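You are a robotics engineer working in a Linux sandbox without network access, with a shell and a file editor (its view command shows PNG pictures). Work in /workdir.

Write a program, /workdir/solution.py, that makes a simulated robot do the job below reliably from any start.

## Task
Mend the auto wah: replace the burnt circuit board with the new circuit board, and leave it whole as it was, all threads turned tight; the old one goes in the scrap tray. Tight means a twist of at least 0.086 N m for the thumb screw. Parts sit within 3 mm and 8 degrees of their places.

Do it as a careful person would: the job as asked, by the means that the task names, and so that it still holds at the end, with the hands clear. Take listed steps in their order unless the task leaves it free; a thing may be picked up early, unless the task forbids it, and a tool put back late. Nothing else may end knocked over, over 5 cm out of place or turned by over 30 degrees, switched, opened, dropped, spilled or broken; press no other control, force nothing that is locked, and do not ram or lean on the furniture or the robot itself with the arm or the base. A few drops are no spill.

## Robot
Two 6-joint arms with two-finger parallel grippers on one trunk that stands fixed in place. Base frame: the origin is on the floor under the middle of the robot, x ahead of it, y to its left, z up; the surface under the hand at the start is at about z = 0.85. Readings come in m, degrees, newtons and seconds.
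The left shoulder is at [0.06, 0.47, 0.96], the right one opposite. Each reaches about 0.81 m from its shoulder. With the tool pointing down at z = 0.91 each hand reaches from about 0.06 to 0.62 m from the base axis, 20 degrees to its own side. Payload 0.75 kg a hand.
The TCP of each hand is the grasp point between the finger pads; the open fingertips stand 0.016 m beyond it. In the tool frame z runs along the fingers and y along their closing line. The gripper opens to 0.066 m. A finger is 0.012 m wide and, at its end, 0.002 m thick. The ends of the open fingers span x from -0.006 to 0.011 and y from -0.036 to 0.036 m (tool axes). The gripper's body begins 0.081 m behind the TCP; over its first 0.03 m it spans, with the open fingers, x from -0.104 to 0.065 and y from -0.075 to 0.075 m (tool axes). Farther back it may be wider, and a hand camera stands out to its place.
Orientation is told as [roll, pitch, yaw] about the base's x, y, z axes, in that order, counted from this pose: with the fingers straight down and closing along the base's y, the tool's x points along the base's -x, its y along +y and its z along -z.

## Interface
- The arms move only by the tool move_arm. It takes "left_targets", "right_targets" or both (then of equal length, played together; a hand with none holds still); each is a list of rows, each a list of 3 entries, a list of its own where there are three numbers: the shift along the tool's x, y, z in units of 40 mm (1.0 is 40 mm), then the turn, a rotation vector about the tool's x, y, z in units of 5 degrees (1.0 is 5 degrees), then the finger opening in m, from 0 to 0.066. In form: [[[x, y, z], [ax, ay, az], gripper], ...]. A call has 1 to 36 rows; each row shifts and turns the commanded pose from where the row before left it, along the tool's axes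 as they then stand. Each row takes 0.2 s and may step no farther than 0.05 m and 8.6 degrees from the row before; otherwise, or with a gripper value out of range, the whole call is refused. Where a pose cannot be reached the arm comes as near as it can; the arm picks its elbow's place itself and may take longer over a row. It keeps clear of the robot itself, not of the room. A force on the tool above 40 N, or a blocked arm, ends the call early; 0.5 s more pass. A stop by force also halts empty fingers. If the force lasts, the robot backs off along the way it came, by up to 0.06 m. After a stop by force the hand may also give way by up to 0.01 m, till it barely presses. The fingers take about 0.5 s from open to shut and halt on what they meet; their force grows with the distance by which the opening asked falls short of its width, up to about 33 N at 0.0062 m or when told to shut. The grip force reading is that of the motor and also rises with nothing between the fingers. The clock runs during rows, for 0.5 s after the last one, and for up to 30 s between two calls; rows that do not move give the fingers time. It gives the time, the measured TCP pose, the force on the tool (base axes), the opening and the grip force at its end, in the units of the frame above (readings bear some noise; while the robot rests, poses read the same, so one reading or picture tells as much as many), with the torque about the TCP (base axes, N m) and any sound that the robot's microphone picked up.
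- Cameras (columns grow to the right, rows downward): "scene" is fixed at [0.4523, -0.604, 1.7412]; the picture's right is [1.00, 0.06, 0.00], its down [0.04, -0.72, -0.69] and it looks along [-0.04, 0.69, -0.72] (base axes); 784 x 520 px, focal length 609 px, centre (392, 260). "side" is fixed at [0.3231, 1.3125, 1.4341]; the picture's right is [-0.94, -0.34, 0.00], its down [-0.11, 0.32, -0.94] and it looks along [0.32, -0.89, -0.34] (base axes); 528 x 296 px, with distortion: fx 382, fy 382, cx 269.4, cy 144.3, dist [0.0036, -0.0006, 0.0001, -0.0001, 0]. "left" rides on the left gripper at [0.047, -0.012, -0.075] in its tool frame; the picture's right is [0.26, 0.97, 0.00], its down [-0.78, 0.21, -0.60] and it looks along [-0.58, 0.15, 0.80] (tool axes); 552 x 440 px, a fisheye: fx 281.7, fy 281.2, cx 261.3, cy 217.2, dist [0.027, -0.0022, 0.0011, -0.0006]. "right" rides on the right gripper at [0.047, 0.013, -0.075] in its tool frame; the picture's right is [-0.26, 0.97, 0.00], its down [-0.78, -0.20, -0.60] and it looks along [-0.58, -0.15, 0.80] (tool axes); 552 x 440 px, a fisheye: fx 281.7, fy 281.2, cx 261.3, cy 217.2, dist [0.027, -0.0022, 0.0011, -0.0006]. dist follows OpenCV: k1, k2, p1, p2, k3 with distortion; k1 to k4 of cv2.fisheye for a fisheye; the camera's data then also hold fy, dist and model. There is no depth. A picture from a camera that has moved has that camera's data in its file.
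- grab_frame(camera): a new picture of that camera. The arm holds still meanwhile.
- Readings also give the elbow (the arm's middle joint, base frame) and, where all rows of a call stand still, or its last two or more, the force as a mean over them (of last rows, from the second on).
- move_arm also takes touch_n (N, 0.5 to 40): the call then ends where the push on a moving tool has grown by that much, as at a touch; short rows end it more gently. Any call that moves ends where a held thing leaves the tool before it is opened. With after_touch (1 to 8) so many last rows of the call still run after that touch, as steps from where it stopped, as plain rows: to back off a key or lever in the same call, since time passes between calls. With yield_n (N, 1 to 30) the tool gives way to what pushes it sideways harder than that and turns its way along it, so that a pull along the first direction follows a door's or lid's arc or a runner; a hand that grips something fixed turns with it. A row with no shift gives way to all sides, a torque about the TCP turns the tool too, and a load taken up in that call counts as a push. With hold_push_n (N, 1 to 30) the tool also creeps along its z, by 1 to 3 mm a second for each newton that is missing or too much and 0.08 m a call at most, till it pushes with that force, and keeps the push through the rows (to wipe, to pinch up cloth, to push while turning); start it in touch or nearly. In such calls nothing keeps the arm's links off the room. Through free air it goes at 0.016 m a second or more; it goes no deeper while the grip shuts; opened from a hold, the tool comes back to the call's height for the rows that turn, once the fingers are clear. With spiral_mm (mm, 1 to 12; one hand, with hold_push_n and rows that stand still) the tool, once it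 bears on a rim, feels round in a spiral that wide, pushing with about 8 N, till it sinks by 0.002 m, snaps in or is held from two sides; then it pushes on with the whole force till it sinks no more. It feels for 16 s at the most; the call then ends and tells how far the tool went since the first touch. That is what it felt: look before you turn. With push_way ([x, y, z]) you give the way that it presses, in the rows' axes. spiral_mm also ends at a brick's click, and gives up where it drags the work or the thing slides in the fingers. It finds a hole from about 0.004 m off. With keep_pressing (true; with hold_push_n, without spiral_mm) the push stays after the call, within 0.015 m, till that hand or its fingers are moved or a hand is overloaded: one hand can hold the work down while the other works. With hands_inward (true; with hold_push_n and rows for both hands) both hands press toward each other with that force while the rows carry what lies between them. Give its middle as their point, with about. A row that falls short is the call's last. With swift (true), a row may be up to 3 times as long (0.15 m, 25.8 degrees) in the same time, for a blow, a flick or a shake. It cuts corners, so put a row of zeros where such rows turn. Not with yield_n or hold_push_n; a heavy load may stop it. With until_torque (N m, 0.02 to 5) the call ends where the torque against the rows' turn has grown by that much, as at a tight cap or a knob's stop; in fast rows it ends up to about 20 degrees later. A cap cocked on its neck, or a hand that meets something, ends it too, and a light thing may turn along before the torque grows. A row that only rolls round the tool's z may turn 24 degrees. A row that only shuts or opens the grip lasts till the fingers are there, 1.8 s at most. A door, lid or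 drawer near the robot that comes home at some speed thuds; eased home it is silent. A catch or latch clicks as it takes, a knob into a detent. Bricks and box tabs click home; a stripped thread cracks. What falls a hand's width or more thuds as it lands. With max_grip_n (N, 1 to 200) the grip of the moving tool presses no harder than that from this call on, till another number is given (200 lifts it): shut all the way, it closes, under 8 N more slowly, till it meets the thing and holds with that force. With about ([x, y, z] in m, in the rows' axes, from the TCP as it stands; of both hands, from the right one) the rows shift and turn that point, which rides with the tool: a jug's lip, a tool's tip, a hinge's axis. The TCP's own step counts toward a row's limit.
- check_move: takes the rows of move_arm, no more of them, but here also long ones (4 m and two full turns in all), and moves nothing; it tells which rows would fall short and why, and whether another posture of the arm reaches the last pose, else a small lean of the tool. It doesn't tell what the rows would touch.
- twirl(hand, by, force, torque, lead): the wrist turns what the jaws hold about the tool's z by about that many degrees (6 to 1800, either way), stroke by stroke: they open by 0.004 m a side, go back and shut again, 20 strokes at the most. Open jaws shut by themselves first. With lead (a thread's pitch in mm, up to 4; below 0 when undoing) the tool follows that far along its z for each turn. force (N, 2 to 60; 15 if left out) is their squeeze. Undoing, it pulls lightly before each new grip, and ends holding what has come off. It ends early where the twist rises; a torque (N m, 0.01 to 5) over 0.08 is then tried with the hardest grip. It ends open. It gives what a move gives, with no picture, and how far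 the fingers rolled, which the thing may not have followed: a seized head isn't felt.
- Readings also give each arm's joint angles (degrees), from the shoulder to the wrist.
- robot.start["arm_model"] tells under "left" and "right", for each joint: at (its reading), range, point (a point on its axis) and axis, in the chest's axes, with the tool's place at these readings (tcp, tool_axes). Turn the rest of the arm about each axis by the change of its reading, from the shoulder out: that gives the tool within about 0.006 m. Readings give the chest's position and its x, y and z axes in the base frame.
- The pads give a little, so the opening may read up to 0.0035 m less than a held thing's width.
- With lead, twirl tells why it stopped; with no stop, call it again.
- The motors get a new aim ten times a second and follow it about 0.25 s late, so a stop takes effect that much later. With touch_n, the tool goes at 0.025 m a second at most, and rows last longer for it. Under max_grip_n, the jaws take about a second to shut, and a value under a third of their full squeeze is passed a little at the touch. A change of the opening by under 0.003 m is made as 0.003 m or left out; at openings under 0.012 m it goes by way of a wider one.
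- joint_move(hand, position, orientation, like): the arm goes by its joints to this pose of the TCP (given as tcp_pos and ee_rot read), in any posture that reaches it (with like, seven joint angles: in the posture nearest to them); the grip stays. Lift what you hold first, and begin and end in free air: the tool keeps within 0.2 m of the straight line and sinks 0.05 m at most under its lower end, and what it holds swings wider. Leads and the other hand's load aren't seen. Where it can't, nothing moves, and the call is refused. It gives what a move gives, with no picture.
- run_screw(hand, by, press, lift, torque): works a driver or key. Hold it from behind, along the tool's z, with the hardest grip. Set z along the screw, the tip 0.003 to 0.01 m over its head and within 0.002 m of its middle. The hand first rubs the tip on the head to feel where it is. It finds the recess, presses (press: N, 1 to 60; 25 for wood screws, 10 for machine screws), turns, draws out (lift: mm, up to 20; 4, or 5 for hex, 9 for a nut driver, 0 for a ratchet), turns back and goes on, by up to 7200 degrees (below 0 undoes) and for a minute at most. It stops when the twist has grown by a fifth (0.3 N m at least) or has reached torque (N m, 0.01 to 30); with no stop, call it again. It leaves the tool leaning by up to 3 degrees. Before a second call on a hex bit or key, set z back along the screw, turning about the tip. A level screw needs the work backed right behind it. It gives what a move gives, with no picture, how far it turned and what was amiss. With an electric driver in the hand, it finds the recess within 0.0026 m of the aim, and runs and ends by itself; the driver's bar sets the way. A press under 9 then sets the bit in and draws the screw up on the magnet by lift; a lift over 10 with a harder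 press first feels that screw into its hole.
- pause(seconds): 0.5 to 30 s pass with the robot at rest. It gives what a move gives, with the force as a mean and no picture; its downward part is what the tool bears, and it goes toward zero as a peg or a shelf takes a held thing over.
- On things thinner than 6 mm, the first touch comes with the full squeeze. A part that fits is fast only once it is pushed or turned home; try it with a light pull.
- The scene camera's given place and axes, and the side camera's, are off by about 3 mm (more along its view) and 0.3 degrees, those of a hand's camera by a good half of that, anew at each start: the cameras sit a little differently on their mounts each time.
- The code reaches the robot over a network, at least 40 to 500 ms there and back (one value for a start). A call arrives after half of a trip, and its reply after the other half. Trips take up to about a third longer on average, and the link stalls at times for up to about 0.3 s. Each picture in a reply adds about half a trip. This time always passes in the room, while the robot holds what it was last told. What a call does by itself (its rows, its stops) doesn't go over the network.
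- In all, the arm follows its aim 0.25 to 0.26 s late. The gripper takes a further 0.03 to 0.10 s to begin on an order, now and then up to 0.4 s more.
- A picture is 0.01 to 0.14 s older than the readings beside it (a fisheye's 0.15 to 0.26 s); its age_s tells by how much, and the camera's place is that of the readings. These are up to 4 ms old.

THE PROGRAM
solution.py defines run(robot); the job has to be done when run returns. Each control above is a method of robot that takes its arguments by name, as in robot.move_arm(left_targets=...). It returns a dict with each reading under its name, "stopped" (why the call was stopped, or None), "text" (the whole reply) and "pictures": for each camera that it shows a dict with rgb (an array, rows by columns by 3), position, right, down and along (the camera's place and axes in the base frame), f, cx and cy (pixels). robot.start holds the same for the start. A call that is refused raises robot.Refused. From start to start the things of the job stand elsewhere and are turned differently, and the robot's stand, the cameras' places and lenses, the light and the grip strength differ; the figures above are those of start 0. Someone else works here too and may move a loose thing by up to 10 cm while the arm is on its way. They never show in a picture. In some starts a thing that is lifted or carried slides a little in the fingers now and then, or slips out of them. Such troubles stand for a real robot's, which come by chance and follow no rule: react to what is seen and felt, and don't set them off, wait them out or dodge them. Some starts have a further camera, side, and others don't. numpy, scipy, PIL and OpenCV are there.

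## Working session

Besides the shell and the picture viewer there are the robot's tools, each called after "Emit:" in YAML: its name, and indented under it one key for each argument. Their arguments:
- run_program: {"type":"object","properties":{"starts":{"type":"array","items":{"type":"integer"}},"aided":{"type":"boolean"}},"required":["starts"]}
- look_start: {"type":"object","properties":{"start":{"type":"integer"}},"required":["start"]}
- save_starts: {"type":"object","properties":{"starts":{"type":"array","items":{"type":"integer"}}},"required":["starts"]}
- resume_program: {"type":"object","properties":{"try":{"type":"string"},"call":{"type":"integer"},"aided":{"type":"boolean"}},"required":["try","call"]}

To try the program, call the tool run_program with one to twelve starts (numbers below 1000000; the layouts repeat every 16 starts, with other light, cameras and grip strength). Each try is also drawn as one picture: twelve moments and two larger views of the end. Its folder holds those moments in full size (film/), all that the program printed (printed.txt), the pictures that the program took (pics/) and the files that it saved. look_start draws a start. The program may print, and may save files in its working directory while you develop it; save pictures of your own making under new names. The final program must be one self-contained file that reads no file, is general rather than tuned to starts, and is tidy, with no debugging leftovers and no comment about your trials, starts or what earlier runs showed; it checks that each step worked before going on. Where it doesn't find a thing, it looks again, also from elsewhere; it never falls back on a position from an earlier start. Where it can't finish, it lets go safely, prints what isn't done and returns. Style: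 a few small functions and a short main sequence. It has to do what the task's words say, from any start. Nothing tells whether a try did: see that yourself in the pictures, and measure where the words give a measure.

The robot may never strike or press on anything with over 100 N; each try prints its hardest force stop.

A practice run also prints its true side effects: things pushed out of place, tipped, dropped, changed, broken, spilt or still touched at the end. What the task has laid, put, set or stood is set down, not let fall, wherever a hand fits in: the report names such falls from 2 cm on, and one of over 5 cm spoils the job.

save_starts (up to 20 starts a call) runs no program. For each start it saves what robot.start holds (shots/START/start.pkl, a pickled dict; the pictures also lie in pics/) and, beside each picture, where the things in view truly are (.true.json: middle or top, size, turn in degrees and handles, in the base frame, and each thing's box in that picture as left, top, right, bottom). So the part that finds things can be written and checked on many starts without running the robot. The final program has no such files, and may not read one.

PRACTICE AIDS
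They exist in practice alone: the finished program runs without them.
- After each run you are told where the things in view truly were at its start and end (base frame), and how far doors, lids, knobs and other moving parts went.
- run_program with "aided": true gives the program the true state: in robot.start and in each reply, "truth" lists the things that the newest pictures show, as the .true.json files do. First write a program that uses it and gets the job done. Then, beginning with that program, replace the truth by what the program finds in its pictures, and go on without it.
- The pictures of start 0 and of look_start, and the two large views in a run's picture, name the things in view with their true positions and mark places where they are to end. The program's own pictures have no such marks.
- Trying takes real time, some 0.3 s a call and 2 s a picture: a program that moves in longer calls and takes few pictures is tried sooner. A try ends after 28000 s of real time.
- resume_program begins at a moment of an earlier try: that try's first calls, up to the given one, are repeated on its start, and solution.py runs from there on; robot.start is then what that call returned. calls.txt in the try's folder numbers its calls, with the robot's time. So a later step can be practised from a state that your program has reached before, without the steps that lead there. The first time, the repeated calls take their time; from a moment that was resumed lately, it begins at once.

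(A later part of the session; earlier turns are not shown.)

```bash
cd /workdir && ls && wc -l src/*.py && cat mk.sh && cat src/a_core.py src/b_track.py src/c_things.py
```

```text
__pycache__
dev
mk.sh
pics
runs
shots
solution.py
src
src_old1
src_old2
start0
  237 src/a_core.py
  147 src/b_track.py
   76 src/c_things.py
  207 src/d_hand.py
  172 src/e_bench.py
  203 src/f_moves.py
   80 src/g_job.py
  100 src/z_dev.py
 1222 total
#!/bin/bash
# mk.sh [python line to append]
cd /workdir; cat src/[a-y]_*.py src/z_dev.py > solution.py; for l in "$@"; do echo "$l" >> solution.py; done; python3 -m py_compile solution.py
"""Replace the burnt circuit board of the auto wah."""
import cv2
import numpy as np
from scipy.spatial.transform import Rotation

MM = 0.001
DEG = np.pi / 180
TIP = 0.016                                  # fingertips beyond the TCP
WIDE = 0.066                                 # fingers fully open
POINT_DOWN = np.diag([-1.0, 1.0, -1.0])


class Trouble(Exception):
    """A step could not be done."""


# ---------------------------------------------------------------- poses (4 x 4 matrices)

def pose(place=(0, 0, 0), turn=np.eye(3)):
    matrix = np.eye(4)
    matrix[:3, :3], matrix[:3, 3] = turn, place
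    return matrix


def spin(vector):
    return cv2.Rodrigues(np.asarray(vector, float))[0]


def flat(x, y, z, yaw=0.0):
    return pose((x, y, z), spin((0, 0, yaw)))


def yaw_of(frame):
    return np.arctan2(frame[1, 0], frame[0, 0])


def wrap(angle):
    return (angle + np.pi) % (2 * np.pi) - np.pi


def unit(vectors):
    return vectors / (np.linalg.norm(vectors, axis=-1, keepdims=True) + 1e-12)


def carry(frame, points):
    return np.asarray(points) @ frame[:3, :3].T + frame[:3, 3]


def nudged(frame, step):
    """The frame shifted by step[:3] and turned about its own origin by step[3:], in outer axes."""
    return pose(frame[:3, 3] + step[:3], spin(step[3:]) @ frame[:3, :3])


def step_to(goal, frame):
    """The step that nudges frame onto goal."""
    turn = Rotation.from_matrix(goal[:3, :3] @ frame[:3, :3].T).as_rotvec()
    return np.r_[goal[:3, 3] - frame[:3, 3], turn]


def raised(frame, height):
    return pose(frame[:3, 3] + (0, 0, height), frame[:3, :3])


inv = np.linalg.inv
norm = np.linalg.norm


# ---------------------------------------------------------------- cameras

class Picture:
    """One picture with its lens model."""

    def __init__(self, data):
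        self.rgb = cv2.GaussianBlur(data["rgb"].astype(np.float32), (0, 0), 0.7)
        self.focal = np.array([data["f"], data.get("fy", data["f"])])
        self.centre = np.array([data["cx"], data["cy"]])
        self.fisheye = data["dist"] if data.get("model") == "fisheye" else None
        u, _, v = np.linalg.svd(np.array([data["right"], data["down"], data["along"]]).T)
        self.frame = pose(data["position"], u @ v)
        self.hidden = np.zeros(self.rgb.shape[:2], bool)

    def pixels(self, points):
        """Pixels of points given in the camera's axes."""
        if self.fisheye is None:
            return self.centre + self.focal * points[..., :2] / np.maximum(points[..., 2:], 1e-3)
        radius = np.hypot(points[..., 0], points[..., 1]) + 1e-12
        angle = np.arctan2(radius, points[..., 2])
        bent = angle * np.polyval([*self.fisheye[::-1], 1], np.minimum(angle, 1.4) ** 2)
        return self.centre + self.focal * points[..., :2] * (bent / radius)[..., None]

    def shows(self, uv):
        height, width = self.hidden.shape
        inside = ((uv > 3) & (uv < (width - 4, height - 4))).all(-1)
        if self.fisheye is not None:
            inside &= norm(uv - self.centre, axis=-1) < 1.04 * self.focal[0]
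        at = np.clip(np.rint(uv), 0, (width - 1, height - 1)).astype(int)
        return inside & ~self.hidden[at[..., 1], at[..., 0]]

    def sample(self, uv):
        """Colours at a 2-D array of pixels."""
        uv = uv.astype(np.float32)
        return cv2.remap(self.rgb, uv[..., 0], uv[..., 1], cv2.INTER_LINEAR, borderMode=cv2.BORDER_REPLICATE)


# How much a colour looks like each kind of surface; "any" takes every change of colour for an edge.
LIKENESS = {
    "dark": lambda c: -c.max(-1),
    "finger": lambda c: -np.minimum(c.max(-1), 150),
    "green": lambda c: 1.5 * (c[..., 1] - c[..., 0]),
    "yellow": lambda c: c[..., 0] - c[..., 2],
    "blue": lambda c: 2 * (c[..., 2] - c[..., 1]),
    "red": lambda c: c[..., 0] - c[..., 1],
}


def contrast(kind, inner, outer):
    return norm(inner - outer, axis=-1) if kind == "any" else LIKENESS[kind](inner) - LIKENESS[kind](outer)


def find_edges(picture, kind, uv, normals, reach):
    """Offsets along the outward normals of the best edges, and their contrast."""
    along = np.arange(-reach - 1.5, reach + 1.6, 0.5)
    colours = picture.sample(uv[:, None] + along[:, None] * normals[:, None])
    along = along[2:-2]
    rise = contrast(kind, colours[:, :-4], colours[:, 4:])
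    best = 1 + np.argmax((rise * np.exp(-0.35 * (along / reach) ** 2))[:, 1:-1], axis=1)
    before, peak, after = (rise[np.arange(len(uv)), best + k] for k in (-1, 0, 1))
    between = 0.5 * (before - after) / np.minimum(before - 2 * peak + after, -1e-6)
    return along[best] + 0.5 * np.clip(between, -1, 1), peak


def robust_fit(misses, x, scale, rounds=4):
    """Gauss-Newton on pixel misses with a Cauchy loss; x is in units of its own prior spread."""
    for _ in range(rounds):
        miss = misses(x)
        slope = np.array([(misses(x + 1e-3 * e) - miss) / 1e-3 for e in np.eye(len(x))]).T
        weight = 1 / (1 + (miss / scale) ** 2) / max(scale, 1.0) ** 2
        x = x - np.linalg.solve(slope.T @ (slope * weight[:, None]) + np.eye(len(x)), slope.T @ (weight * miss) + x)
    return x


# ---------------------------------------------------------------- shapes

def box(x0, x1, y0, y1, z0, z1):
    return np.array([(x, y, z) for x in (x0, x1) for y in (y0, y1) for z in {z0, z1}]) * MM


def drum(x, y, z0, z1, radius, sides=28):
    angles = np.arange(sides) * 2 * np.pi / sides
    return np.array([(x + radius * np.cos(a), y + radius * np.sin(a), z) for a in angles for z in {z0, z1}]) * MM


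def outline(body, eye, spacing=3 * MM, trim=2 * MM):
    """Points on the outline of a convex body seen from eye, and the outline's direction there."""
    rays = body - eye
    axis = unit(rays.mean(0))
    across = unit(np.cross(axis, (0.3, 0.9, 0.1)))
    seen = np.c_[rays @ across, rays @ np.cross(axis, across)] / np.maximum(rays @ axis, 1e-3)[:, None]
    ring = body[cv2.convexHull((seen * 1000).astype(np.float32), returnPoints=False).ravel()]
    points, ways = [], []
    for a, b in zip(ring, np.roll(ring, -1, 0)):
        length = norm(b - a)
        count = int((length - 2 * trim) / spacing) + 1
        parts = np.linspace(trim / length, 1 - trim / length, count) if count > 1 else [0.5]
        points += [a + (b - a) * part for part in parts]
        ways += [(b - a) / length] * len(parts)
    return np.array(points), np.array(ways)


def behind(points, eye, solid):
    """Which points the bounding box of a solid hides from eye."""
    rays = points - eye + 1e-12
    ends = np.array([(solid.min(0) + 0.3 * MM - eye) / rays, (solid.max(0) - 0.3 * MM - eye) / rays])
    enter, leave = ends.min(0).max(1), ends.max(0).min(1)
    return (enter < leave) & (enter < 0.995) & (leave > 0)


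def finger_rim(gap, side):
    """The corners of a finger's outline, in the tool frame."""
    corners = np.array([(15.8, 17.1, -20), (8.4, 1.7, 16), (8.4, 0.1, 16), (-1.2, 0.1, 16), (-17.8, 4.8, -30)]) * MM
    return (corners + (0, gap / 2, 0)) * (1, side, 1)


def finger_mask(picture, mount, gap):
    mask = np.zeros(picture.hidden.shape, np.uint8)
    roots = np.array([(22, 30, -50), (22, 6, -50), (-28, 7, -58), (-28, 30, -58)]) * MM
    for side in (-1, 1):
        blade, hub = ((part + (0, gap / 2, 0)) * (1, side, 1) for part in (roots, box(0, 25.5, 3, 32, -70, -36)))
        for body in (np.vstack([finger_rim(gap, side), blade]), hub):
            points = np.linspace(body[:, None], body[None], 7).reshape(-1, 3)
            uv = picture.pixels(carry(inv(mount), points))
            cv2.fillConvexPoly(mask, cv2.convexHull(np.rint(uv).astype(np.int32)), 1)
    return cv2.dilate(mask, np.ones((9, 9), np.uint8)) > 0


def image_normals(picture, to_camera, points, ways):
    uv = picture.pixels(carry(to_camera, points))
    along = unit(picture.pixels(carry(to_camera, points + 0.1 * MM * ways)) - uv)
    return uv, np.c_[along[:, 1], -along[:, 0]]


def best_shift(picture, groups, span):
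    """The shift in pixels that lays outline points, given as (kind, uv, normals), on the clearest edges."""
    steps = np.arange(-span, span + 1, 2.0)
    shifts = np.stack(np.meshgrid(steps, steps), -1).reshape(-1, 2)
    score = -2e-4 * norm(shifts, axis=1) ** 2
    for kind, uv, normals in groups:
        at = uv + shifts[:, None]
        rise = contrast(kind, picture.sample(at - 2.5 * normals), picture.sample(at + 2.5 * normals))
        score += (np.clip(rise / 60, -0.5, 1) * picture.shows(at)).sum(1) * (0.3 if kind == "any" else 1)
    return shifts[np.argmax(score)]


def calibrate_mount(picture, mount, gap):
    """The camera's true place on the hand, from the outline of the open fingers; and how well it fits."""
    points, ways = [], []
    for side in (-1, 1):
        rim = finger_rim(gap, side)
        for k, first, last, count in ((0, 0.25, 0.95, 12), (2, 0.15, 0.85, 8), (3, 0.04, 0.8, 14)):
            points += list(rim[k] + np.linspace(first, last, count)[:, None] * (rim[k + 1] - rim[k]))
            ways += [-side * unit(rim[k + 1] - rim[k])] * count
    points, ways = np.array(points), np.array(ways)
    spread = np.array([3 * MM] * 3 + [0.2 * DEG] * 3)
    x = np.zeros(6)
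    uv, normals = image_normals(picture, inv(mount), points, ways)
    near_tip = points[:, 2] > 4 * MM
    shift = best_shift(picture, [("finger", uv[near_tip], normals[near_tip])], 24)
    for reach in (8, 5, 3, 2):
        uv, normals = image_normals(picture, inv(nudged(mount, x * spread)), points, ways)
        offsets, strength = find_edges(picture, "finger", uv + shift, normals, reach)
        found, shift = uv + shift + offsets[:, None] * normals, 0

        def misses(x):
            at = picture.pixels(carry(inv(nudged(mount, x * spread)), points))
            return ((at - found) * normals).sum(1) * (strength > 15)
        x = robust_fit(misses, x, max(0.6, reach / 4))
    return nudged(mount, x * spread), np.mean((abs(misses(x)) < 1) & (strength > 15))


# ---------------------------------------------------------------- finding and tracking things by their outlines

def spread(xy, z, tilt, yaw):
    """How unsure a pose is, from mm and degrees."""
    return np.array([xy * MM, xy * MM, z * MM, tilt * DEG, tilt * DEG, yaw * DEG])


FIXED = spread(0, 0, 0, 0)
SEEN = 0.6                                  # share of its outline by which a thing is recognised


class Thing:
    """A rigid thing: convex parts as (kind of surface, corners), the solids that hide others, and its pose."""

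    def __init__(self, name, parts, solids, size, base=0.0, grip=None):
        self.name, self.parts, self.solids, self.grip = name, parts, solids, grip
        self.size = np.array(size) * MM     # of the room that it takes up
        self.base = base                    # height of its frame over what it lies on
        self.on, self.frame = None, None    # the thing or hand that carries it, if any, and its pose there
        self.match = 0.0                    # share of its outline that the last picture confirmed
        self.twin = None                    # another thing that looks much like it
        self.reversible = True              # it looks the same when turned half round

    def world(self, trial={}):
        """Its pose in the base frame; trial may hold other poses for it and for its carriers."""
        frame = trial.get(self, self.frame)
        return frame if self.on is None else self.on.world(trial) @ frame

    def root(self):
        return self.on.root() if isinstance(self.on, Thing) else self

    def pass_to(self, carrier):
        self.on, self.frame = carrier, self.world() if carrier is None else inv(carrier.world()) @ self.world()


def likely_poses(picture, camera, thing, near, span, count=4, grain=2 * MM, rim=50):
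    """Level poses at near's height and within span of it where a top view shows the thing's outline best."""
    steps = np.arange(-int(span / grain) - rim, int(span / grain) + rim + 1) * grain
    grid = np.stack(np.meshgrid(steps, steps, [0.0], indexing="ij"), -1)[:, :, 0] + near[:3, 3]
    inner = len(steps) - 2 * rim
    yaws = np.arange(48) * np.pi / 24
    scores = np.zeros((len(yaws), inner, inner), np.float32)
    for kind, body in thing.parts:
        if np.ptp(body[:, :2], axis=0).min() < 12 * MM:
            continue
        uv = picture.pixels(carry(inv(camera), grid + (0, 0, body[:, 2].max())))
        view, seen = picture.sample(uv), picture.shows(uv).astype(np.uint8)
        seen = cv2.erode(seen, np.ones((5, 5), np.uint8))
        rises = []
        for angle in yaws[::2]:
            dx, dy = 1.5 * np.cos(angle), 1.5 * np.sin(angle)
            sides = [cv2.warpAffine(view, np.array([[1, 0, k * dy], [0, 1, k * dx]]), seen.shape) for k in (1, -1)]
            rises.append((np.clip(contrast(kind, *sides) / 40, -0.5, 1) * seen * (0.4 if kind == "any" else 1)))
        points, ways = outline(body, np.array([0, 0, 9.0]), spacing=6 * MM)
        outward = np.arctan2(ways[:, 1], ways[:, 0]) + np.pi / 2
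        for score, yaw in zip(scores, yaws):
            cells = np.rint(carry(flat(0, 0, 0, yaw), points)[:, :2] / grain).astype(int) + rim
            for (i, j), way in zip(cells, np.rint((outward + yaw) / yaws[2]).astype(int)):
                score += rises[way % len(rises)][i:i + inner, j:j + inner]
    for _ in range(count):
        k, i, j = np.unravel_index(np.argmax(scores), scores.shape)
        yield flat(*grid[i + rim, j + rim], yaws[k])
        scores[np.arange(k - 4, k + 5) % len(yaws), max(i - 8, 0):i + 9, max(j - 8, 0):j + 9] = 0


def visible_outline(picture, camera, thing, frames):
    """Per part: kind, outline points in the thing's axes, their pixels and outward normals."""
    to_camera = inv(camera) @ frames[thing]
    eye = inv(to_camera)[:3, 3]
    for kind, body in thing.parts:
        if carry(to_camera, body)[:, 2].min() < 0.01:
            continue
        points, ways = outline(body, eye)
        uv, normals = image_normals(picture, to_camera, points, ways)
        seen = picture.shows(uv)
        for other, frame in frames.items():
            into = inv(frame) @ frames[thing]
            for solid in other.solids:
                if solid is not body:
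                    seen &= ~behind(carry(into, points), carry(into, eye), solid)
        if seen.any():
            yield kind, points[seen], uv[seen], normals[seen]


def track(picture, holder, mount, spreads, others=(), search=0):
    """Fit the poses of the camera's holder and of things to a picture; spreads tell how unsure each is.

    Each thing is first sought, with what it carries, within search pixels. Sets their match, returns the poses."""
    things = [thing for thing in spreads if thing is not holder]
    scale = np.concatenate([*spreads.values(), [0.4]])
    free = scale > 0

    def state(x):
        steps = np.zeros(len(scale))
        steps[free] = x * scale[free]
        trial = {t: t.frame @ nudged(np.eye(4), steps[6 * k:6 * k + 6]) for k, t in enumerate(spreads)}
        return trial, holder.world(trial) @ mount, steps[-1]

    def misses(x):
        trial, camera, bloom = state(x)
        to_camera = {thing: inv(camera) @ thing.world(trial) for thing in things}
        return np.concatenate([
            (((picture.pixels(carry(to_camera[thing], points)) - found) * normals).sum(1) - bloom * dark) * ok
            for thing, points, found, normals, dark, ok in edges] + [[0.0]])

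    x = np.zeros(free.sum())
    for reach in (7, 5, 3, 2, 2):
        trial, camera, _ = state(x)
        frames = {thing: thing.world(trial) for thing in (*things, *others)}
        groups = [(thing, *group) for thing in things for group in visible_outline(picture, camera, thing, frames)]
        shifts = {root: best_shift(picture, [(k, uv, n) for t, k, _, uv, n in groups if t.root() is root], search)
                  for root in {thing.root() for thing in things}}
        search, edges = 0, []
        for thing, kind, points, uv, normals in groups:
            uv = uv + shifts[thing.root()]
            offsets, strength = find_edges(picture, kind, uv, normals, min(reach, 4 if kind == "any" else 7))
            clear = strength > (12 if kind == "any" else 16)
            edges.append((thing, points, uv + offsets[:, None] * normals, normals, kind == "dark", clear))
        x = robust_fit(misses, x, max(0.6, reach / 4), rounds=3)
    close = np.split(abs(misses(x)) < 1, np.cumsum([len(edge[1]) for edge in edges]))
    for thing in things:
        hits = [c & edge[5] for c, edge in zip(close, edges) if edge[0] is thing]
        thing.match = np.concatenate(hits).sum() / max(sum(map(len, hits)), 10) if hits else 0.0
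    debug_fit(picture, edges, close)  # DEV
    return state(x)[0]


def search_for(picture, camera, thing, near, span, others, heights=(0,)):
    """Look for a thing round near, lying flat or askew at some heights; sets its pose if it is recognised."""
    holder = Thing("camera", [], [], ())
    holder.frame = pose(camera[:3, 3])
    before, thing.on, fits = (thing.on, thing.frame), None, [(0, near)]
    for height in heights:
        spreads = {holder: spread(0, 4, 1, 0), thing: spread(4, 8, 12, 5) if height else spread(4, 0, 0, 5)}
        for thing.frame in likely_poses(picture, camera, thing, raised(near, height), span):
            frame = track(picture, holder, pose(turn=camera[:3, :3]), spreads, others)[thing]
            if thing.twin not in others or norm(step_to(frame, thing.twin.world())[:3]) > 30 * MM:
                fits.append((thing.match, frame))
    debug_print("   search", thing.name, [(round(float(m), 2), f[:3, 3].round(3).tolist(), round(yaw_of(f) / DEG)) for m, f in fits[1:]])  # DEV
    good = 0.85 * max(match for match, _ in fits)
    thing.match, frame = next(fit for fit in fits if fit[0] >= good)
    if thing.reversible and frame[:2, 0] @ near[:2, 0] < 0:
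        frame = frame @ flat(0, 0, 0, np.pi)
    thing.on, thing.frame = (None, frame) if thing.match > SEEN else before
    return thing.match > SEEN


# ---------------------------------------------------------------- the things, in mm and in their own axes
# Seen from above, each has its long side along y; the case's and plate's origin is the middle of the rim.

TABLE = 0.85
RIM = TABLE + 58 * MM
MAT = np.array([(-120, -305), (160, 330)]) * MM             # corners of the work mat, from the cradle
BOARD_SEAT = flat(0, 0, -24 * MM)                           # in the case
BATTERY_SEAT = flat(0, -16 * MM, 1.6 * MM)                  # on a board
SCREW_SEATS = [flat(0, y * MM, 3 * MM) for y in (51, -51)]  # on the plate
TRAY_FLOOR = 4 * MM


class Grip:
    """The ways to hold a thing: poses of the tool in its axes, each with a cost."""

    def __init__(self, width, opening, tips, yaws):
        self.width, self.opening = width * MM, opening * MM
        tools, costs = [], []
        for tip, tip_cost in tips.items():
            for yaw, yaw_cost in yaws.items():
                for lean in np.array([0, 4, -4, 8, -8, 12, -12, 16, -17, 20, 25]) * DEG:
                    place = flat(*np.array(tip) * MM + (0, 0, 4 * MM * abs(np.sin(lean))), yaw * DEG)
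                    tools.append(place @ pose(turn=spin((0, -lean, 0)) @ POINT_DOWN) @ pose((-2 * MM, 0, -TIP)))
                    costs.append(tip_cost + yaw_cost + (lean / (13 * DEG)) ** 2)
        self.tools, self.costs = np.array(tools), np.array(costs)


def make_case():
    walls = [box(*sorted((44 * k, 47 * k)), -59.5, 59.5, -50, 0) for k in (1, -1)]
    walls += [box(-47, 47, *sorted((56.6 * k, 59.5 * k)), -50, 0) for k in (1, -1)]
    edges = [box(-47, 47, -59.5, 59.5, 0, 0), box(-44, 44, -56.6, 56.6, 0, 0)]
    edges += [drum(0, y, 0, 0, 5, sides=16) for y in (51, -51)]
    return Thing("case", [("any", edge) for edge in edges], walls, (180, 170))


def make_plate():
    handle, sheet = box(-31.7, 31.7, -17.8, 17.8, 3, 11), box(-47, 47, -59.5, 59.5, 0, 3)
    grip = Grip(35.3, 50, {(0, 0, 5): 0, (-8, 0, 5): 0.1}, {0: 0, 180: 0.5})
    return Thing("back plate", [("dark", handle), ("any", box(-47, 47, -59.5, 59.5, 3, 3))], [handle, sheet],
                 (94, 119), 3 * MM, grip)


def make_screw():
    head = drum(0, 0, 1.3, 9.2, 7.8)
    return Thing("thumb screw", [("dark", head)], [head], (16, 16))


def make_lid():
    """The closed pedal as it looks from afar."""
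    lid = make_plate()
    lid.name = "pedal"
    lid.parts += [("dark", carry(seat, make_screw().solids[0])) for seat in SCREW_SEATS]
    return lid


def make_board(name, knob_kind):
    sheet, knob = box(-33, 33, -45, 45, 0, 1.6), drum(0, 25.2, 1.6, 18, 9.15)
    bars = [box(*sorted((a * x, a * 27.3)), *sorted((b * y - 16, b * 16.3 - 16)), 1.6, 8.1)
            for a in (1, -1) for b in (1, -1) for x, y in ((17, 13.9), (24.9, 5.9))]
    parts = [("green", box(-33, 33, -45, 45, 1.6, 1.6)), (knob_kind, drum(0, 25.2, 18, 18, 9.15))]
    grip = Grip(18.4, 32, {(0, 25.2, 5.5): 0}, {90: 0, 75: 0.1, 105: 0.1, 60: 0.5, 120: 0.5})
    board = Thing(name, parts + [("dark", bar) for bar in bars], [sheet, knob, *bars], (66, 90), 0, grip)
    board.reversible = False
    return board


def make_battery():
    top, body = box(-24.4, 20.1, -12.9, 12.9, 17, 17), box(-24, 20, -12.9, 12.9, 0, 17)
    grip = Grip(25.4, 35, {(0, 0, 5): 0}, {0: 0, 180: 0.5})
    return Thing("battery", [("blue", top)], [body], (56, 56), 0, grip)


def make_tray():
    return Thing("scrap tray", [("red", box(-57.5, 57.5, -75, 75, 0, 28))], [], (115, 150))
```

```bash
cd /workdir && cat src/d_hand.py src/e_bench.py
```

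```text
# ---------------------------------------------------------------- the hands

PLAY = np.array([0.20, 0.68, 0.40, 0.21, 0.19, 0.20]) * DEG     # how far each joint trails its aim
COARSE = np.array([0.3, 0, 0.4, 0, 0, 0]) * DEG                 # smaller turns of these are left to the wrist
FOCUS = pose((0, 0, 20 * MM))                                   # the point of the tool that is steered
WRIST = 0.2                                                     # behind the TCP
REACH = 0.598                                                   # from shoulder to wrist
ROLL = 165 * DEG                                                # of the last joint, either way
TRAVEL = RIM + 62 * MM                                          # TCP height at which a held thing clears all others


def upright(place, yaw):
    return flat(*place, yaw) @ pose(turn=POINT_DOWN)


def heading(tool):
    _, _, z, w = Rotation.from_matrix(tool[:3, :3] @ POINT_DOWN).as_quat()
    return 2 * np.arctan2(z, w)


def azimuth(vectors):
    return np.arctan2(vectors[..., 1], vectors[..., 0])


class Hand:
    """One arm. It takes true poses; error is what its readings are off by, sag what they trail the aim by."""

    def __init__(self, robot, side):
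        self.robot, self.side = robot, side
        self.model = robot.start["arm_model"][side]
        self.shoulder = np.add(self.model["point"][1], robot.start["chest position"])
        self.error, self.bias = np.zeros(6), np.zeros(6)
        self.anchor = self.error            # the error as last seen at the pedal
        self.note(robot.start)
        self.aim, self.opening = upright(nudged(self.read, self.sag(self.read))[:3, 3].round(4), 0), WIDE
        self.mount_fit = -1
        self.calibrate(Picture(robot.start["pictures"][side]))
        self.rest = upright(self.shoulder * (1, 0.9, 1) + (0.24, 0, 0.11), 0)

    def note(self, reply):
        self.reply = reply
        turn = Rotation.from_euler("xyz", reply[self.side + "_ee_rot"], degrees=True).as_matrix()
        self.read = pose(reply[self.side + "_tcp_pos"], turn @ POINT_DOWN)
        self.gap = reply[self.side + "_finger_gap"]
        self.joints = np.array(reply[self.side + "_joint angles"]) * DEG

    def calibrate(self, picture):
        mount, fit = calibrate_mount(picture, inv(self.read) @ picture.frame, self.gap)
        debug_print("   mount", self.side, mount[:3, 3], fit)  # DEV
        if fit > self.mount_fit:
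            self.mount, self.mount_fit = mount, fit

    @property
    def tool(self):
        return nudged(self.read, self.error)

    frame = tool

    def world(self, trial={}):
        return trial.get(self, self.tool)

    def jacobian(self, offset=np.zeros(3)):
        frame, axes, points = np.eye(4), [], []
        for axis, point, at, angle in zip(self.model["axis"], self.model["point"], self.model["at"], self.joints):
            if any(axis):
                axes.append(frame[:3, :3] @ axis)
                points.append(carry(frame, point))
                frame = frame @ pose(point, spin(np.multiply(axis, angle - at * DEG))) @ pose(np.negative(point))
        return np.c_[np.cross(axes, carry(frame, self.model["tcp"]) + offset - np.array(points)), axes].T

    def arm(self, tools):
        """From the shoulder to the wrist, for poses of the tool."""
        return tools[..., :3, 3] - self.error[:3] - WRIST * tools[..., :3, 2] @ spin(self.error[3:]) - self.shoulder

    def sag(self, tool):
        """The arm's weight bends it the more the farther it reaches; bias is the part that was learnt."""
        x, y, _ = tool[:3, 3] - self.shoulder
        return self.bias + (0, 0, 20 * MM * (x * x + y * y), 2.2 * DEG * y, -2.2 * DEG * x, 0)

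    def rolled(self, tool):
        """The angle of the last joint for a pose of the tool."""
        return wrap(heading(tool) - self.error[5] - azimuth(self.arm(tool)))

    def strain(self, tools):
        """How awkward it is to work at these level poses and just over them; infinite where it can't be done."""
        arm = self.arm(tools)
        stretch = norm(arm + (0, 0, 30 * MM), axis=-1)
        roll = wrap(azimuth(tools[..., :3, 1]) - np.pi / 2 - self.error[5] - azimuth(arm))
        possible = (stretch < REACH) & (stretch > 0.34) & (abs(roll) < ROLL)
        return np.where(possible, 2 * np.maximum(1 - (REACH - stretch) / (30 * MM), 0) ** 2, np.inf)

    def reachable(self, goal):
        """The goal, leant outward as far as the arm's length needs."""
        for _ in range(4):
            arm = self.arm(goal)
            lean = np.cross(goal[:3, 2], unit(arm)) * max(norm(arm) - REACH, 0) / WRIST
            goal = nudged(goal @ FOCUS, np.r_[0, 0, 0, lean]) @ inv(FOCUS)
        return goal

    def miss(self, goal):
        return step_to(goal @ FOCUS, self.tool @ FOCUS)

    def is_at(self, goal, margin):
        miss = self.miss(self.reachable(goal))
        return max(norm(miss[:2]), abs(miss[2]) / 3, norm(miss[3:5]) * 0.03, abs(miss[5]) * 0.07) < margin

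    def send(self, aims, **options):
        """Move through these aims, which the robot keeps on a grid of 0.1 mm; a number sets the fingers."""
        for first in range(0, len(aims), 36):
            rows, last, opening = [], self.aim, self.opening
            for aim in aims[first:first + 36]:
                if np.isscalar(aim):
                    aim, opening = last, aim
                aim, axes = pose(aim[:3, 3].round(4), aim[:3, :3]), last[:3, :3]
                step, last = step_to(aim, last), aim
                rows.append([list(step[:3] @ axes / 0.04), list(step[3:] @ axes / (5 * DEG)), opening])
            self.note(self.robot.move_arm(**{self.side + "_targets": rows}, **options))
            self.aim, self.opening = last, opening
            debug_reply(self, "send")  # DEV
            if self.reply["stopped"]:
                self.aim = pose(self.read[:3, 3].round(4), self.read[:3, :3])
                if "until_torque" not in options or "torque" not in self.reply["stopped"]:
                    raise Trouble(f"the {self.side} hand was stopped: {self.reply['stopped']}")
                return

    def line(self, aim, pace):
        step = step_to(aim, self.aim)
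        count = int(max(norm(step[:3]) / pace, norm(step[3:]) / (8 * DEG))) + 1
        return [nudged(self.aim, step * (k + 1) / count) for k in range(count)]

    def shift(self, goal, pace=15 * MM, touching=False):
        """Move straight to a pose, leading each joint by its play, and learn the bias from the outcome."""
        goal, before, slope = self.reachable(goal), self.read, self.jacobian()
        weighed = self.jacobian(self.tool[:3, 2] * FOCUS[2, 3]) / spread(0.2, 0.6, 1, 0.2)[:, None]
        wanted = self.miss(goal) / spread(0.2, 0.6, 1, 0.2)
        used = abs(np.linalg.solve(weighed, wanted)) >= COARSE
        turns = np.linalg.lstsq(weighed * used, wanted, rcond=None)[0]
        lead = PLAY * np.sign(turns) * (abs(turns) > 0.06 * DEG)
        step = step_to(goal, self.tool) if used.all() or max(abs(turns)) > 5 * DEG else slope @ turns
        self.send(self.line(nudged(before, step + slope @ lead + self.sag(goal)), pace))
        if not touching:
            short = (step - step_to(self.read, before)).clip(-spread(4, 6, 1.2, 1.2), spread(4, 6, 1.2, 1.2))
            self.bias += short * (0.25 + 0.5 * abs(short) / spread(4, 6, 1.2, 1.2))
        debug_miss(self, goal, before, turns, slope, touching)  # DEV

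    def settle(self, goal, margin, tries=8):
        for _ in range(tries):
            if not self.is_at(goal, margin):
                self.shift(goal, 8 * MM)

    def rise(self):
        """Straight up out of the work, then on to the travel height."""
        for height in (25 * MM, 1):
            room = TRAVEL - self.tool[2, 3]
            if room > 4 * MM:
                self.shift(raised(self.tool, min(height, room)), 8 * MM)

    def fly(self, goal):
        """Go to a pose over the goal at travel height or above, by a way that the wrist's roll allows."""
        self.rise()
        goal = self.reachable(raised(goal, max(TRAVEL - goal[2, 3], 0)))
        ends = []
        for tool in (nudged(self.aim, self.error - self.sag(self.aim)), goal):
            yaw = azimuth(self.arm(tool)) + self.rolled(tool) + self.error[5]
            tilt = Rotation.from_matrix(spin((0, 0, -yaw)) @ tool[:3, :3] @ POINT_DOWN).as_rotvec()
            ends.append(np.r_[carry(tool, (0, 0, -WRIST))[:2], tool[2, 3], yaw, tilt])
        way = ends[1] - ends[0]
        count = int(max(norm(way[:3]) / (25 * MM), (abs(way[3]) + norm(way[4:])) / (7 * DEG))) + 2
        aims = []
        for x, y, z, yaw, *tilt in np.linspace(*ends, count + 1)[1:]:
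            turn = spin((0, 0, yaw)) @ spin(tilt) @ POINT_DOWN
            tool = self.reachable(pose((x + WRIST * turn[0, 2], y + WRIST * turn[1, 2], z), turn))
            aims.append(nudged(tool, self.sag(tool) - self.error))
        self.send(aims)

    def park(self):
        if not self.is_at(self.rest, 20 * MM):
            self.fly(self.rest)

    def grip(self, opening, roll=None):
        """Take the load off the joints and set the fingers; then, if asked, turn the last joint to an angle."""
        aims = self.line(nudged(self.read, self.sag(self.read)), 10 * MM)
        self.send(aims + [opening, opening] + ([] if roll is None else self.rolls(aims[-1], roll)))

    def rolls(self, aim, angle, pace=23 * DEG):
        turn = self.rolled(self.tool) - angle
        count = int(abs(turn) / pace) + 1
        return [aim @ flat(0, 0, 0, turn * (k + 1) / count) for k in range(count)]

    def wiggle(self, radius):
        """Circle outward and back under the load that the hand bears on."""
        angles = np.arange(1, 37) * np.pi / 4
        radii = radius * np.minimum(angles / angles[24], (angles[-1] - angles) / angles[5]).clip(0, 1)
        self.send([pose((r * np.cos(a), r * np.sin(a), 0)) @ self.aim for r, a in zip(radii, angles)])

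    def wait(self):
        self.note(self.robot.pause(seconds=0.5))

    def picture(self):
        self.wait()
        picture = Picture(self.robot.grab_frame(camera=self.side)["pictures"][self.side])
        if self.mount_fit < 0.85 and self.gap > WIDE - MM:
            self.calibrate(picture)
        picture.hidden = finger_mask(picture, self.mount, self.gap)
        return picture


# ---------------------------------------------------------------- what is where

LYING = spread(15, 0, 0, 10)
SEATED = spread(0.7, 0, 0, 0.7)
HELD = spread(1, 1, 1.5, 2)
UNSURE = spread(3, 3, 4, 4)
THREADED = spread(0, 2, 0, 0)
PERCHES = np.array([0, 12, 35, 58]) * MM    # heights over the table at which a fallen thing may rest


class Seat:
    """Where a thing may go on another, and the heights over it at which the hand takes aim, with margins in mm."""

    def __init__(self, on, frames, stops, leeway=2.0):
        self.on, self.frames, self.leeway = on, np.array(frames), leeway * MM
        self.stops = np.array(stops) * MM

    def fits(self, thing):
        steps = np.array([step_to(thing.world(), frame) for frame in self.on.world() @ self.frames])
        limits = (self.leeway, self.leeway, 0.8 * self.leeway, 3 * DEG, 3 * DEG, 30 * self.leeway)
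        return (abs(steps) < limits).all(1).any()

    def holds(self, thing):
        return thing.on is self.on and self.fits(thing)


class Bench:
    """The hands and the things, as far as they are known."""

    def __init__(self, robot):
        self.robot = robot
        self.hands = [Hand(robot, "left"), Hand(robot, "right")]
        self.case, self.plate, self.tray, self.battery = make_case(), make_plate(), make_tray(), make_battery()
        self.old, self.new = make_board("burnt board", "any"), make_board("new board", "yellow")
        self.old.twin, self.new.twin = self.new, self.old
        self.screws = [make_screw(), make_screw()]
        self.things = [self.case, self.plate, self.tray, self.battery, self.old, self.new, *self.screws]
        self.plate.on, self.plate.frame = self.case, np.eye(4)
        for screw, seat in zip(self.screws, SCREW_SEATS):
            screw.on, screw.frame = self.plate, seat

    def known(self):
        return [thing for thing in self.things if thing.frame is not None and thing.root().frame is not None]

    def load(self, hand):
        return next((thing for thing in self.things if thing.on is hand), None)

    def context(self, thing):
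        """What to look at in order to place a thing, and how unsure each is."""
        if thing is self.case and self.plate.on is not None:
            return {self.plate: FIXED} if self.plate.on is thing else {}
        if thing in self.screws:
            return {self.plate: FIXED, thing: THREADED}
        if thing.on is None or thing is self.plate:
            return {thing: FIXED}
        return {thing: SEATED, **self.context(thing.on)}

    def check_load(self, hand, picture):
        """Fit the pose of what the hand holds; it may have slid or swung in the fingers."""
        thing, fits = self.load(hand), []
        held = thing.frame
        for swing, doubt, search in ((0, HELD, 0), *((angle, UNSURE, 24) for angle in (0, 10, -10, 20, -20, 30, -30))):
            thing.frame = FOCUS @ pose(turn=spin((0, swing * DEG, 0))) @ inv(FOCUS) @ held
            frame = track(picture, hand, hand.mount, {hand: FIXED, thing: doubt}, self.known(), search)[thing]
            fits.append((thing.match, frame))
            if thing.match > 0.8:
                break
        good = 0.95 * max(match for match, _ in fits)
        thing.match, frame = next(fit for fit in fits if fit[0] >= good)
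        thing.frame = frame if thing.match > SEEN else held
        debug_print("   load", _show(thing), [round(float(m), 2) for m, _ in fits])  # DEV

    def look(self, hand, spreads, search=0):
        """Correct the poses of the hand, its load and the things by a picture; tells whether the first was seen."""
        picture = hand.picture()
        debug_shot(hand, picture, spreads, search)  # DEV
        if self.load(hand):
            self.check_load(hand, picture)
        if not spreads:
            return True
        doubt = UNSURE if not hand.error.any() else spread(3, 2, 0.5, 2) if search else spread(1.5, 1.5, 0.25, 0.5)
        poses = track(picture, hand, hand.mount, {hand: doubt, **spreads}, self.known(), search)
        seen = [thing for thing in spreads if thing.match > SEEN]
        for thing in seen:
            hand.error, root = step_to(poses[hand], hand.read), thing.root()
            thing.frame, root.frame = poses[thing], poses.get(root, root.frame)
            if root is self.case or not hand.anchor.any():
                hand.anchor = hand.error
        debug_look(hand, spreads)  # DEV
        return next(iter(spreads)) in seen

    def use(self, hand):
        for other in self.hands:
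            if other is not hand:
                other.park()

    def views(self, near, hand):
        """Pictures of a place with their cameras' poses: the scene camera's first, unless a hand is there already."""
        offsets = [(0, 0), (-0.06, 0.08), (-0.06, -0.08), (0.04, 0.16), (0.04, -0.16)]
        for offset in offsets + [None] if hand else [None] + offsets:
            if offset is None:
                picture = Picture(self.robot.grab_frame(camera="scene")["pictures"]["scene"])
                yield picture, picture.frame
            else:
                view = upright((*near[:2, 3] + offset - (0.04, 0), TABLE + 0.2), 0)
                eye = min(self.hands, key=lambda h: norm(h.arm(view)) - 0.1 * (h is hand))
                self.use(eye)
                eye.opening = WIDE
                eye.fly(view)
                picture = eye.picture()
                debug_shot(eye, picture, {}, 0)  # DEV
                yield picture, eye.tool @ eye.mount

    def find(self, thing, near, span, hand=None):
        """Search for a thing round a place, from one view after another."""
        others = [other for other in self.known() if other is not thing and other.root() is not thing]
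        face = make_lid() if thing is self.case is self.plate.on else thing
        near = flat(*near[:2, 3], RIM if thing is self.case else TABLE + thing.base, yaw_of(near))
        for picture, camera in self.views(near, hand):
            heights = PERCHES if hand and thing.grip and picture.fisheye else (0,)
            if search_for(picture, camera, face, near, span, others, heights):
                thing.on, thing.frame = None, face.frame
                return
        raise Trouble(f"the {face.name} was not found")

    def free_spots(self, thing):
        """Poses on the mat where the thing has room, and a cost for each."""
        centre = self.case.world()[:3, 3]
        xs, ys = (centre[k] + np.arange(*MAT[:, k], 15 * MM) for k in (0, 1))
        spots = np.array([flat(0, 0, TABLE + thing.base, yaw * DEG) for yaw in range(0, 360, 30)])
        spots = np.repeat(spots[None], len(xs) * len(ys), 0)
        spots[..., :2, 3] = np.stack(np.meshgrid(xs, ys), -1).reshape(-1, 1, 2)
        spots = spots.reshape(-1, 4, 4)
        grid = np.stack(np.meshgrid(*np.linspace(-thing.size / 2, thing.size / 2, 4).T, [0], [1]), -1).reshape(-1, 4)
        points = (spots @ grid.T).transpose(0, 2, 1)[..., :3]
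        inside = np.minimum(points[..., :2] - centre[:2] - MAT[0], centre[:2] + MAT[1] - points[..., :2])
        room = inside.min((1, 2)) + 0.01
        for other in self.known():
            if other.on is None and other is not thing:
                outside = abs(carry(inv(other.frame), points)[..., :2]) - other.size / 2
                room = np.minimum(room, outside.max(2).min(1))
        costs = 2 * norm(spots[:, :2, 3] - centre[:2], axis=1) + 20 * np.maximum(0.03 - room, 0)
        costs += 0.1 * abs(wrap(azimuth(spots[:, :3, 0]) - yaw_of(thing.world())))
        return spots[room > 0.01], costs[room > 0.01]

    def spot_for(self, hand, thing):
        """The best place on the mat for what the hand holds."""
        spots, costs = self.free_spots(thing)
        return spots[np.argmin(costs + np.minimum(hand.strain(spots @ inv(thing.frame)), 9))]

    def plan(self, thing, seat):
        """The hand, its grip, and the goal: on the seat, or on the mat if there is none or no hand gets there."""
        def strains(frames):
            return np.array([hand.strain(frames[:, None] @ thing.grip.tools) for hand in self.hands])

        spots, costs = self.free_spots(thing)
        goals, ends = [(None, spot) for spot in spots], strains(spots)
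        if seat:
            finals = strains(seat.on.world() @ seat.frames)
            onward = (ends + thing.grip.costs + finals.min(1, keepdims=True)).min((0, 2))
            costs = costs + np.minimum(onward, 9) + 2
            if norm(step_to(thing.world(), seat.on.world())[:2]) > 0.09:
                goals += [(seat, frame) for frame in seat.frames]
                ends, costs = np.hstack([ends, finals]), np.r_[costs, np.zeros(len(seat.frames))]
        total = strains(thing.world()[None]) + thing.grip.costs + ends + costs[:, None]
        hand, goal, grip = np.unravel_index(np.argmin(total), total.shape)
        if np.isinf(total.min()):
            raise Trouble(f"no hand can move the {thing.name}")
        debug_plan(self, thing, hand, grip, goals[goal], total.min())  # DEV
        return self.hands[hand], thing.grip.tools[grip], *goals[goal]
```

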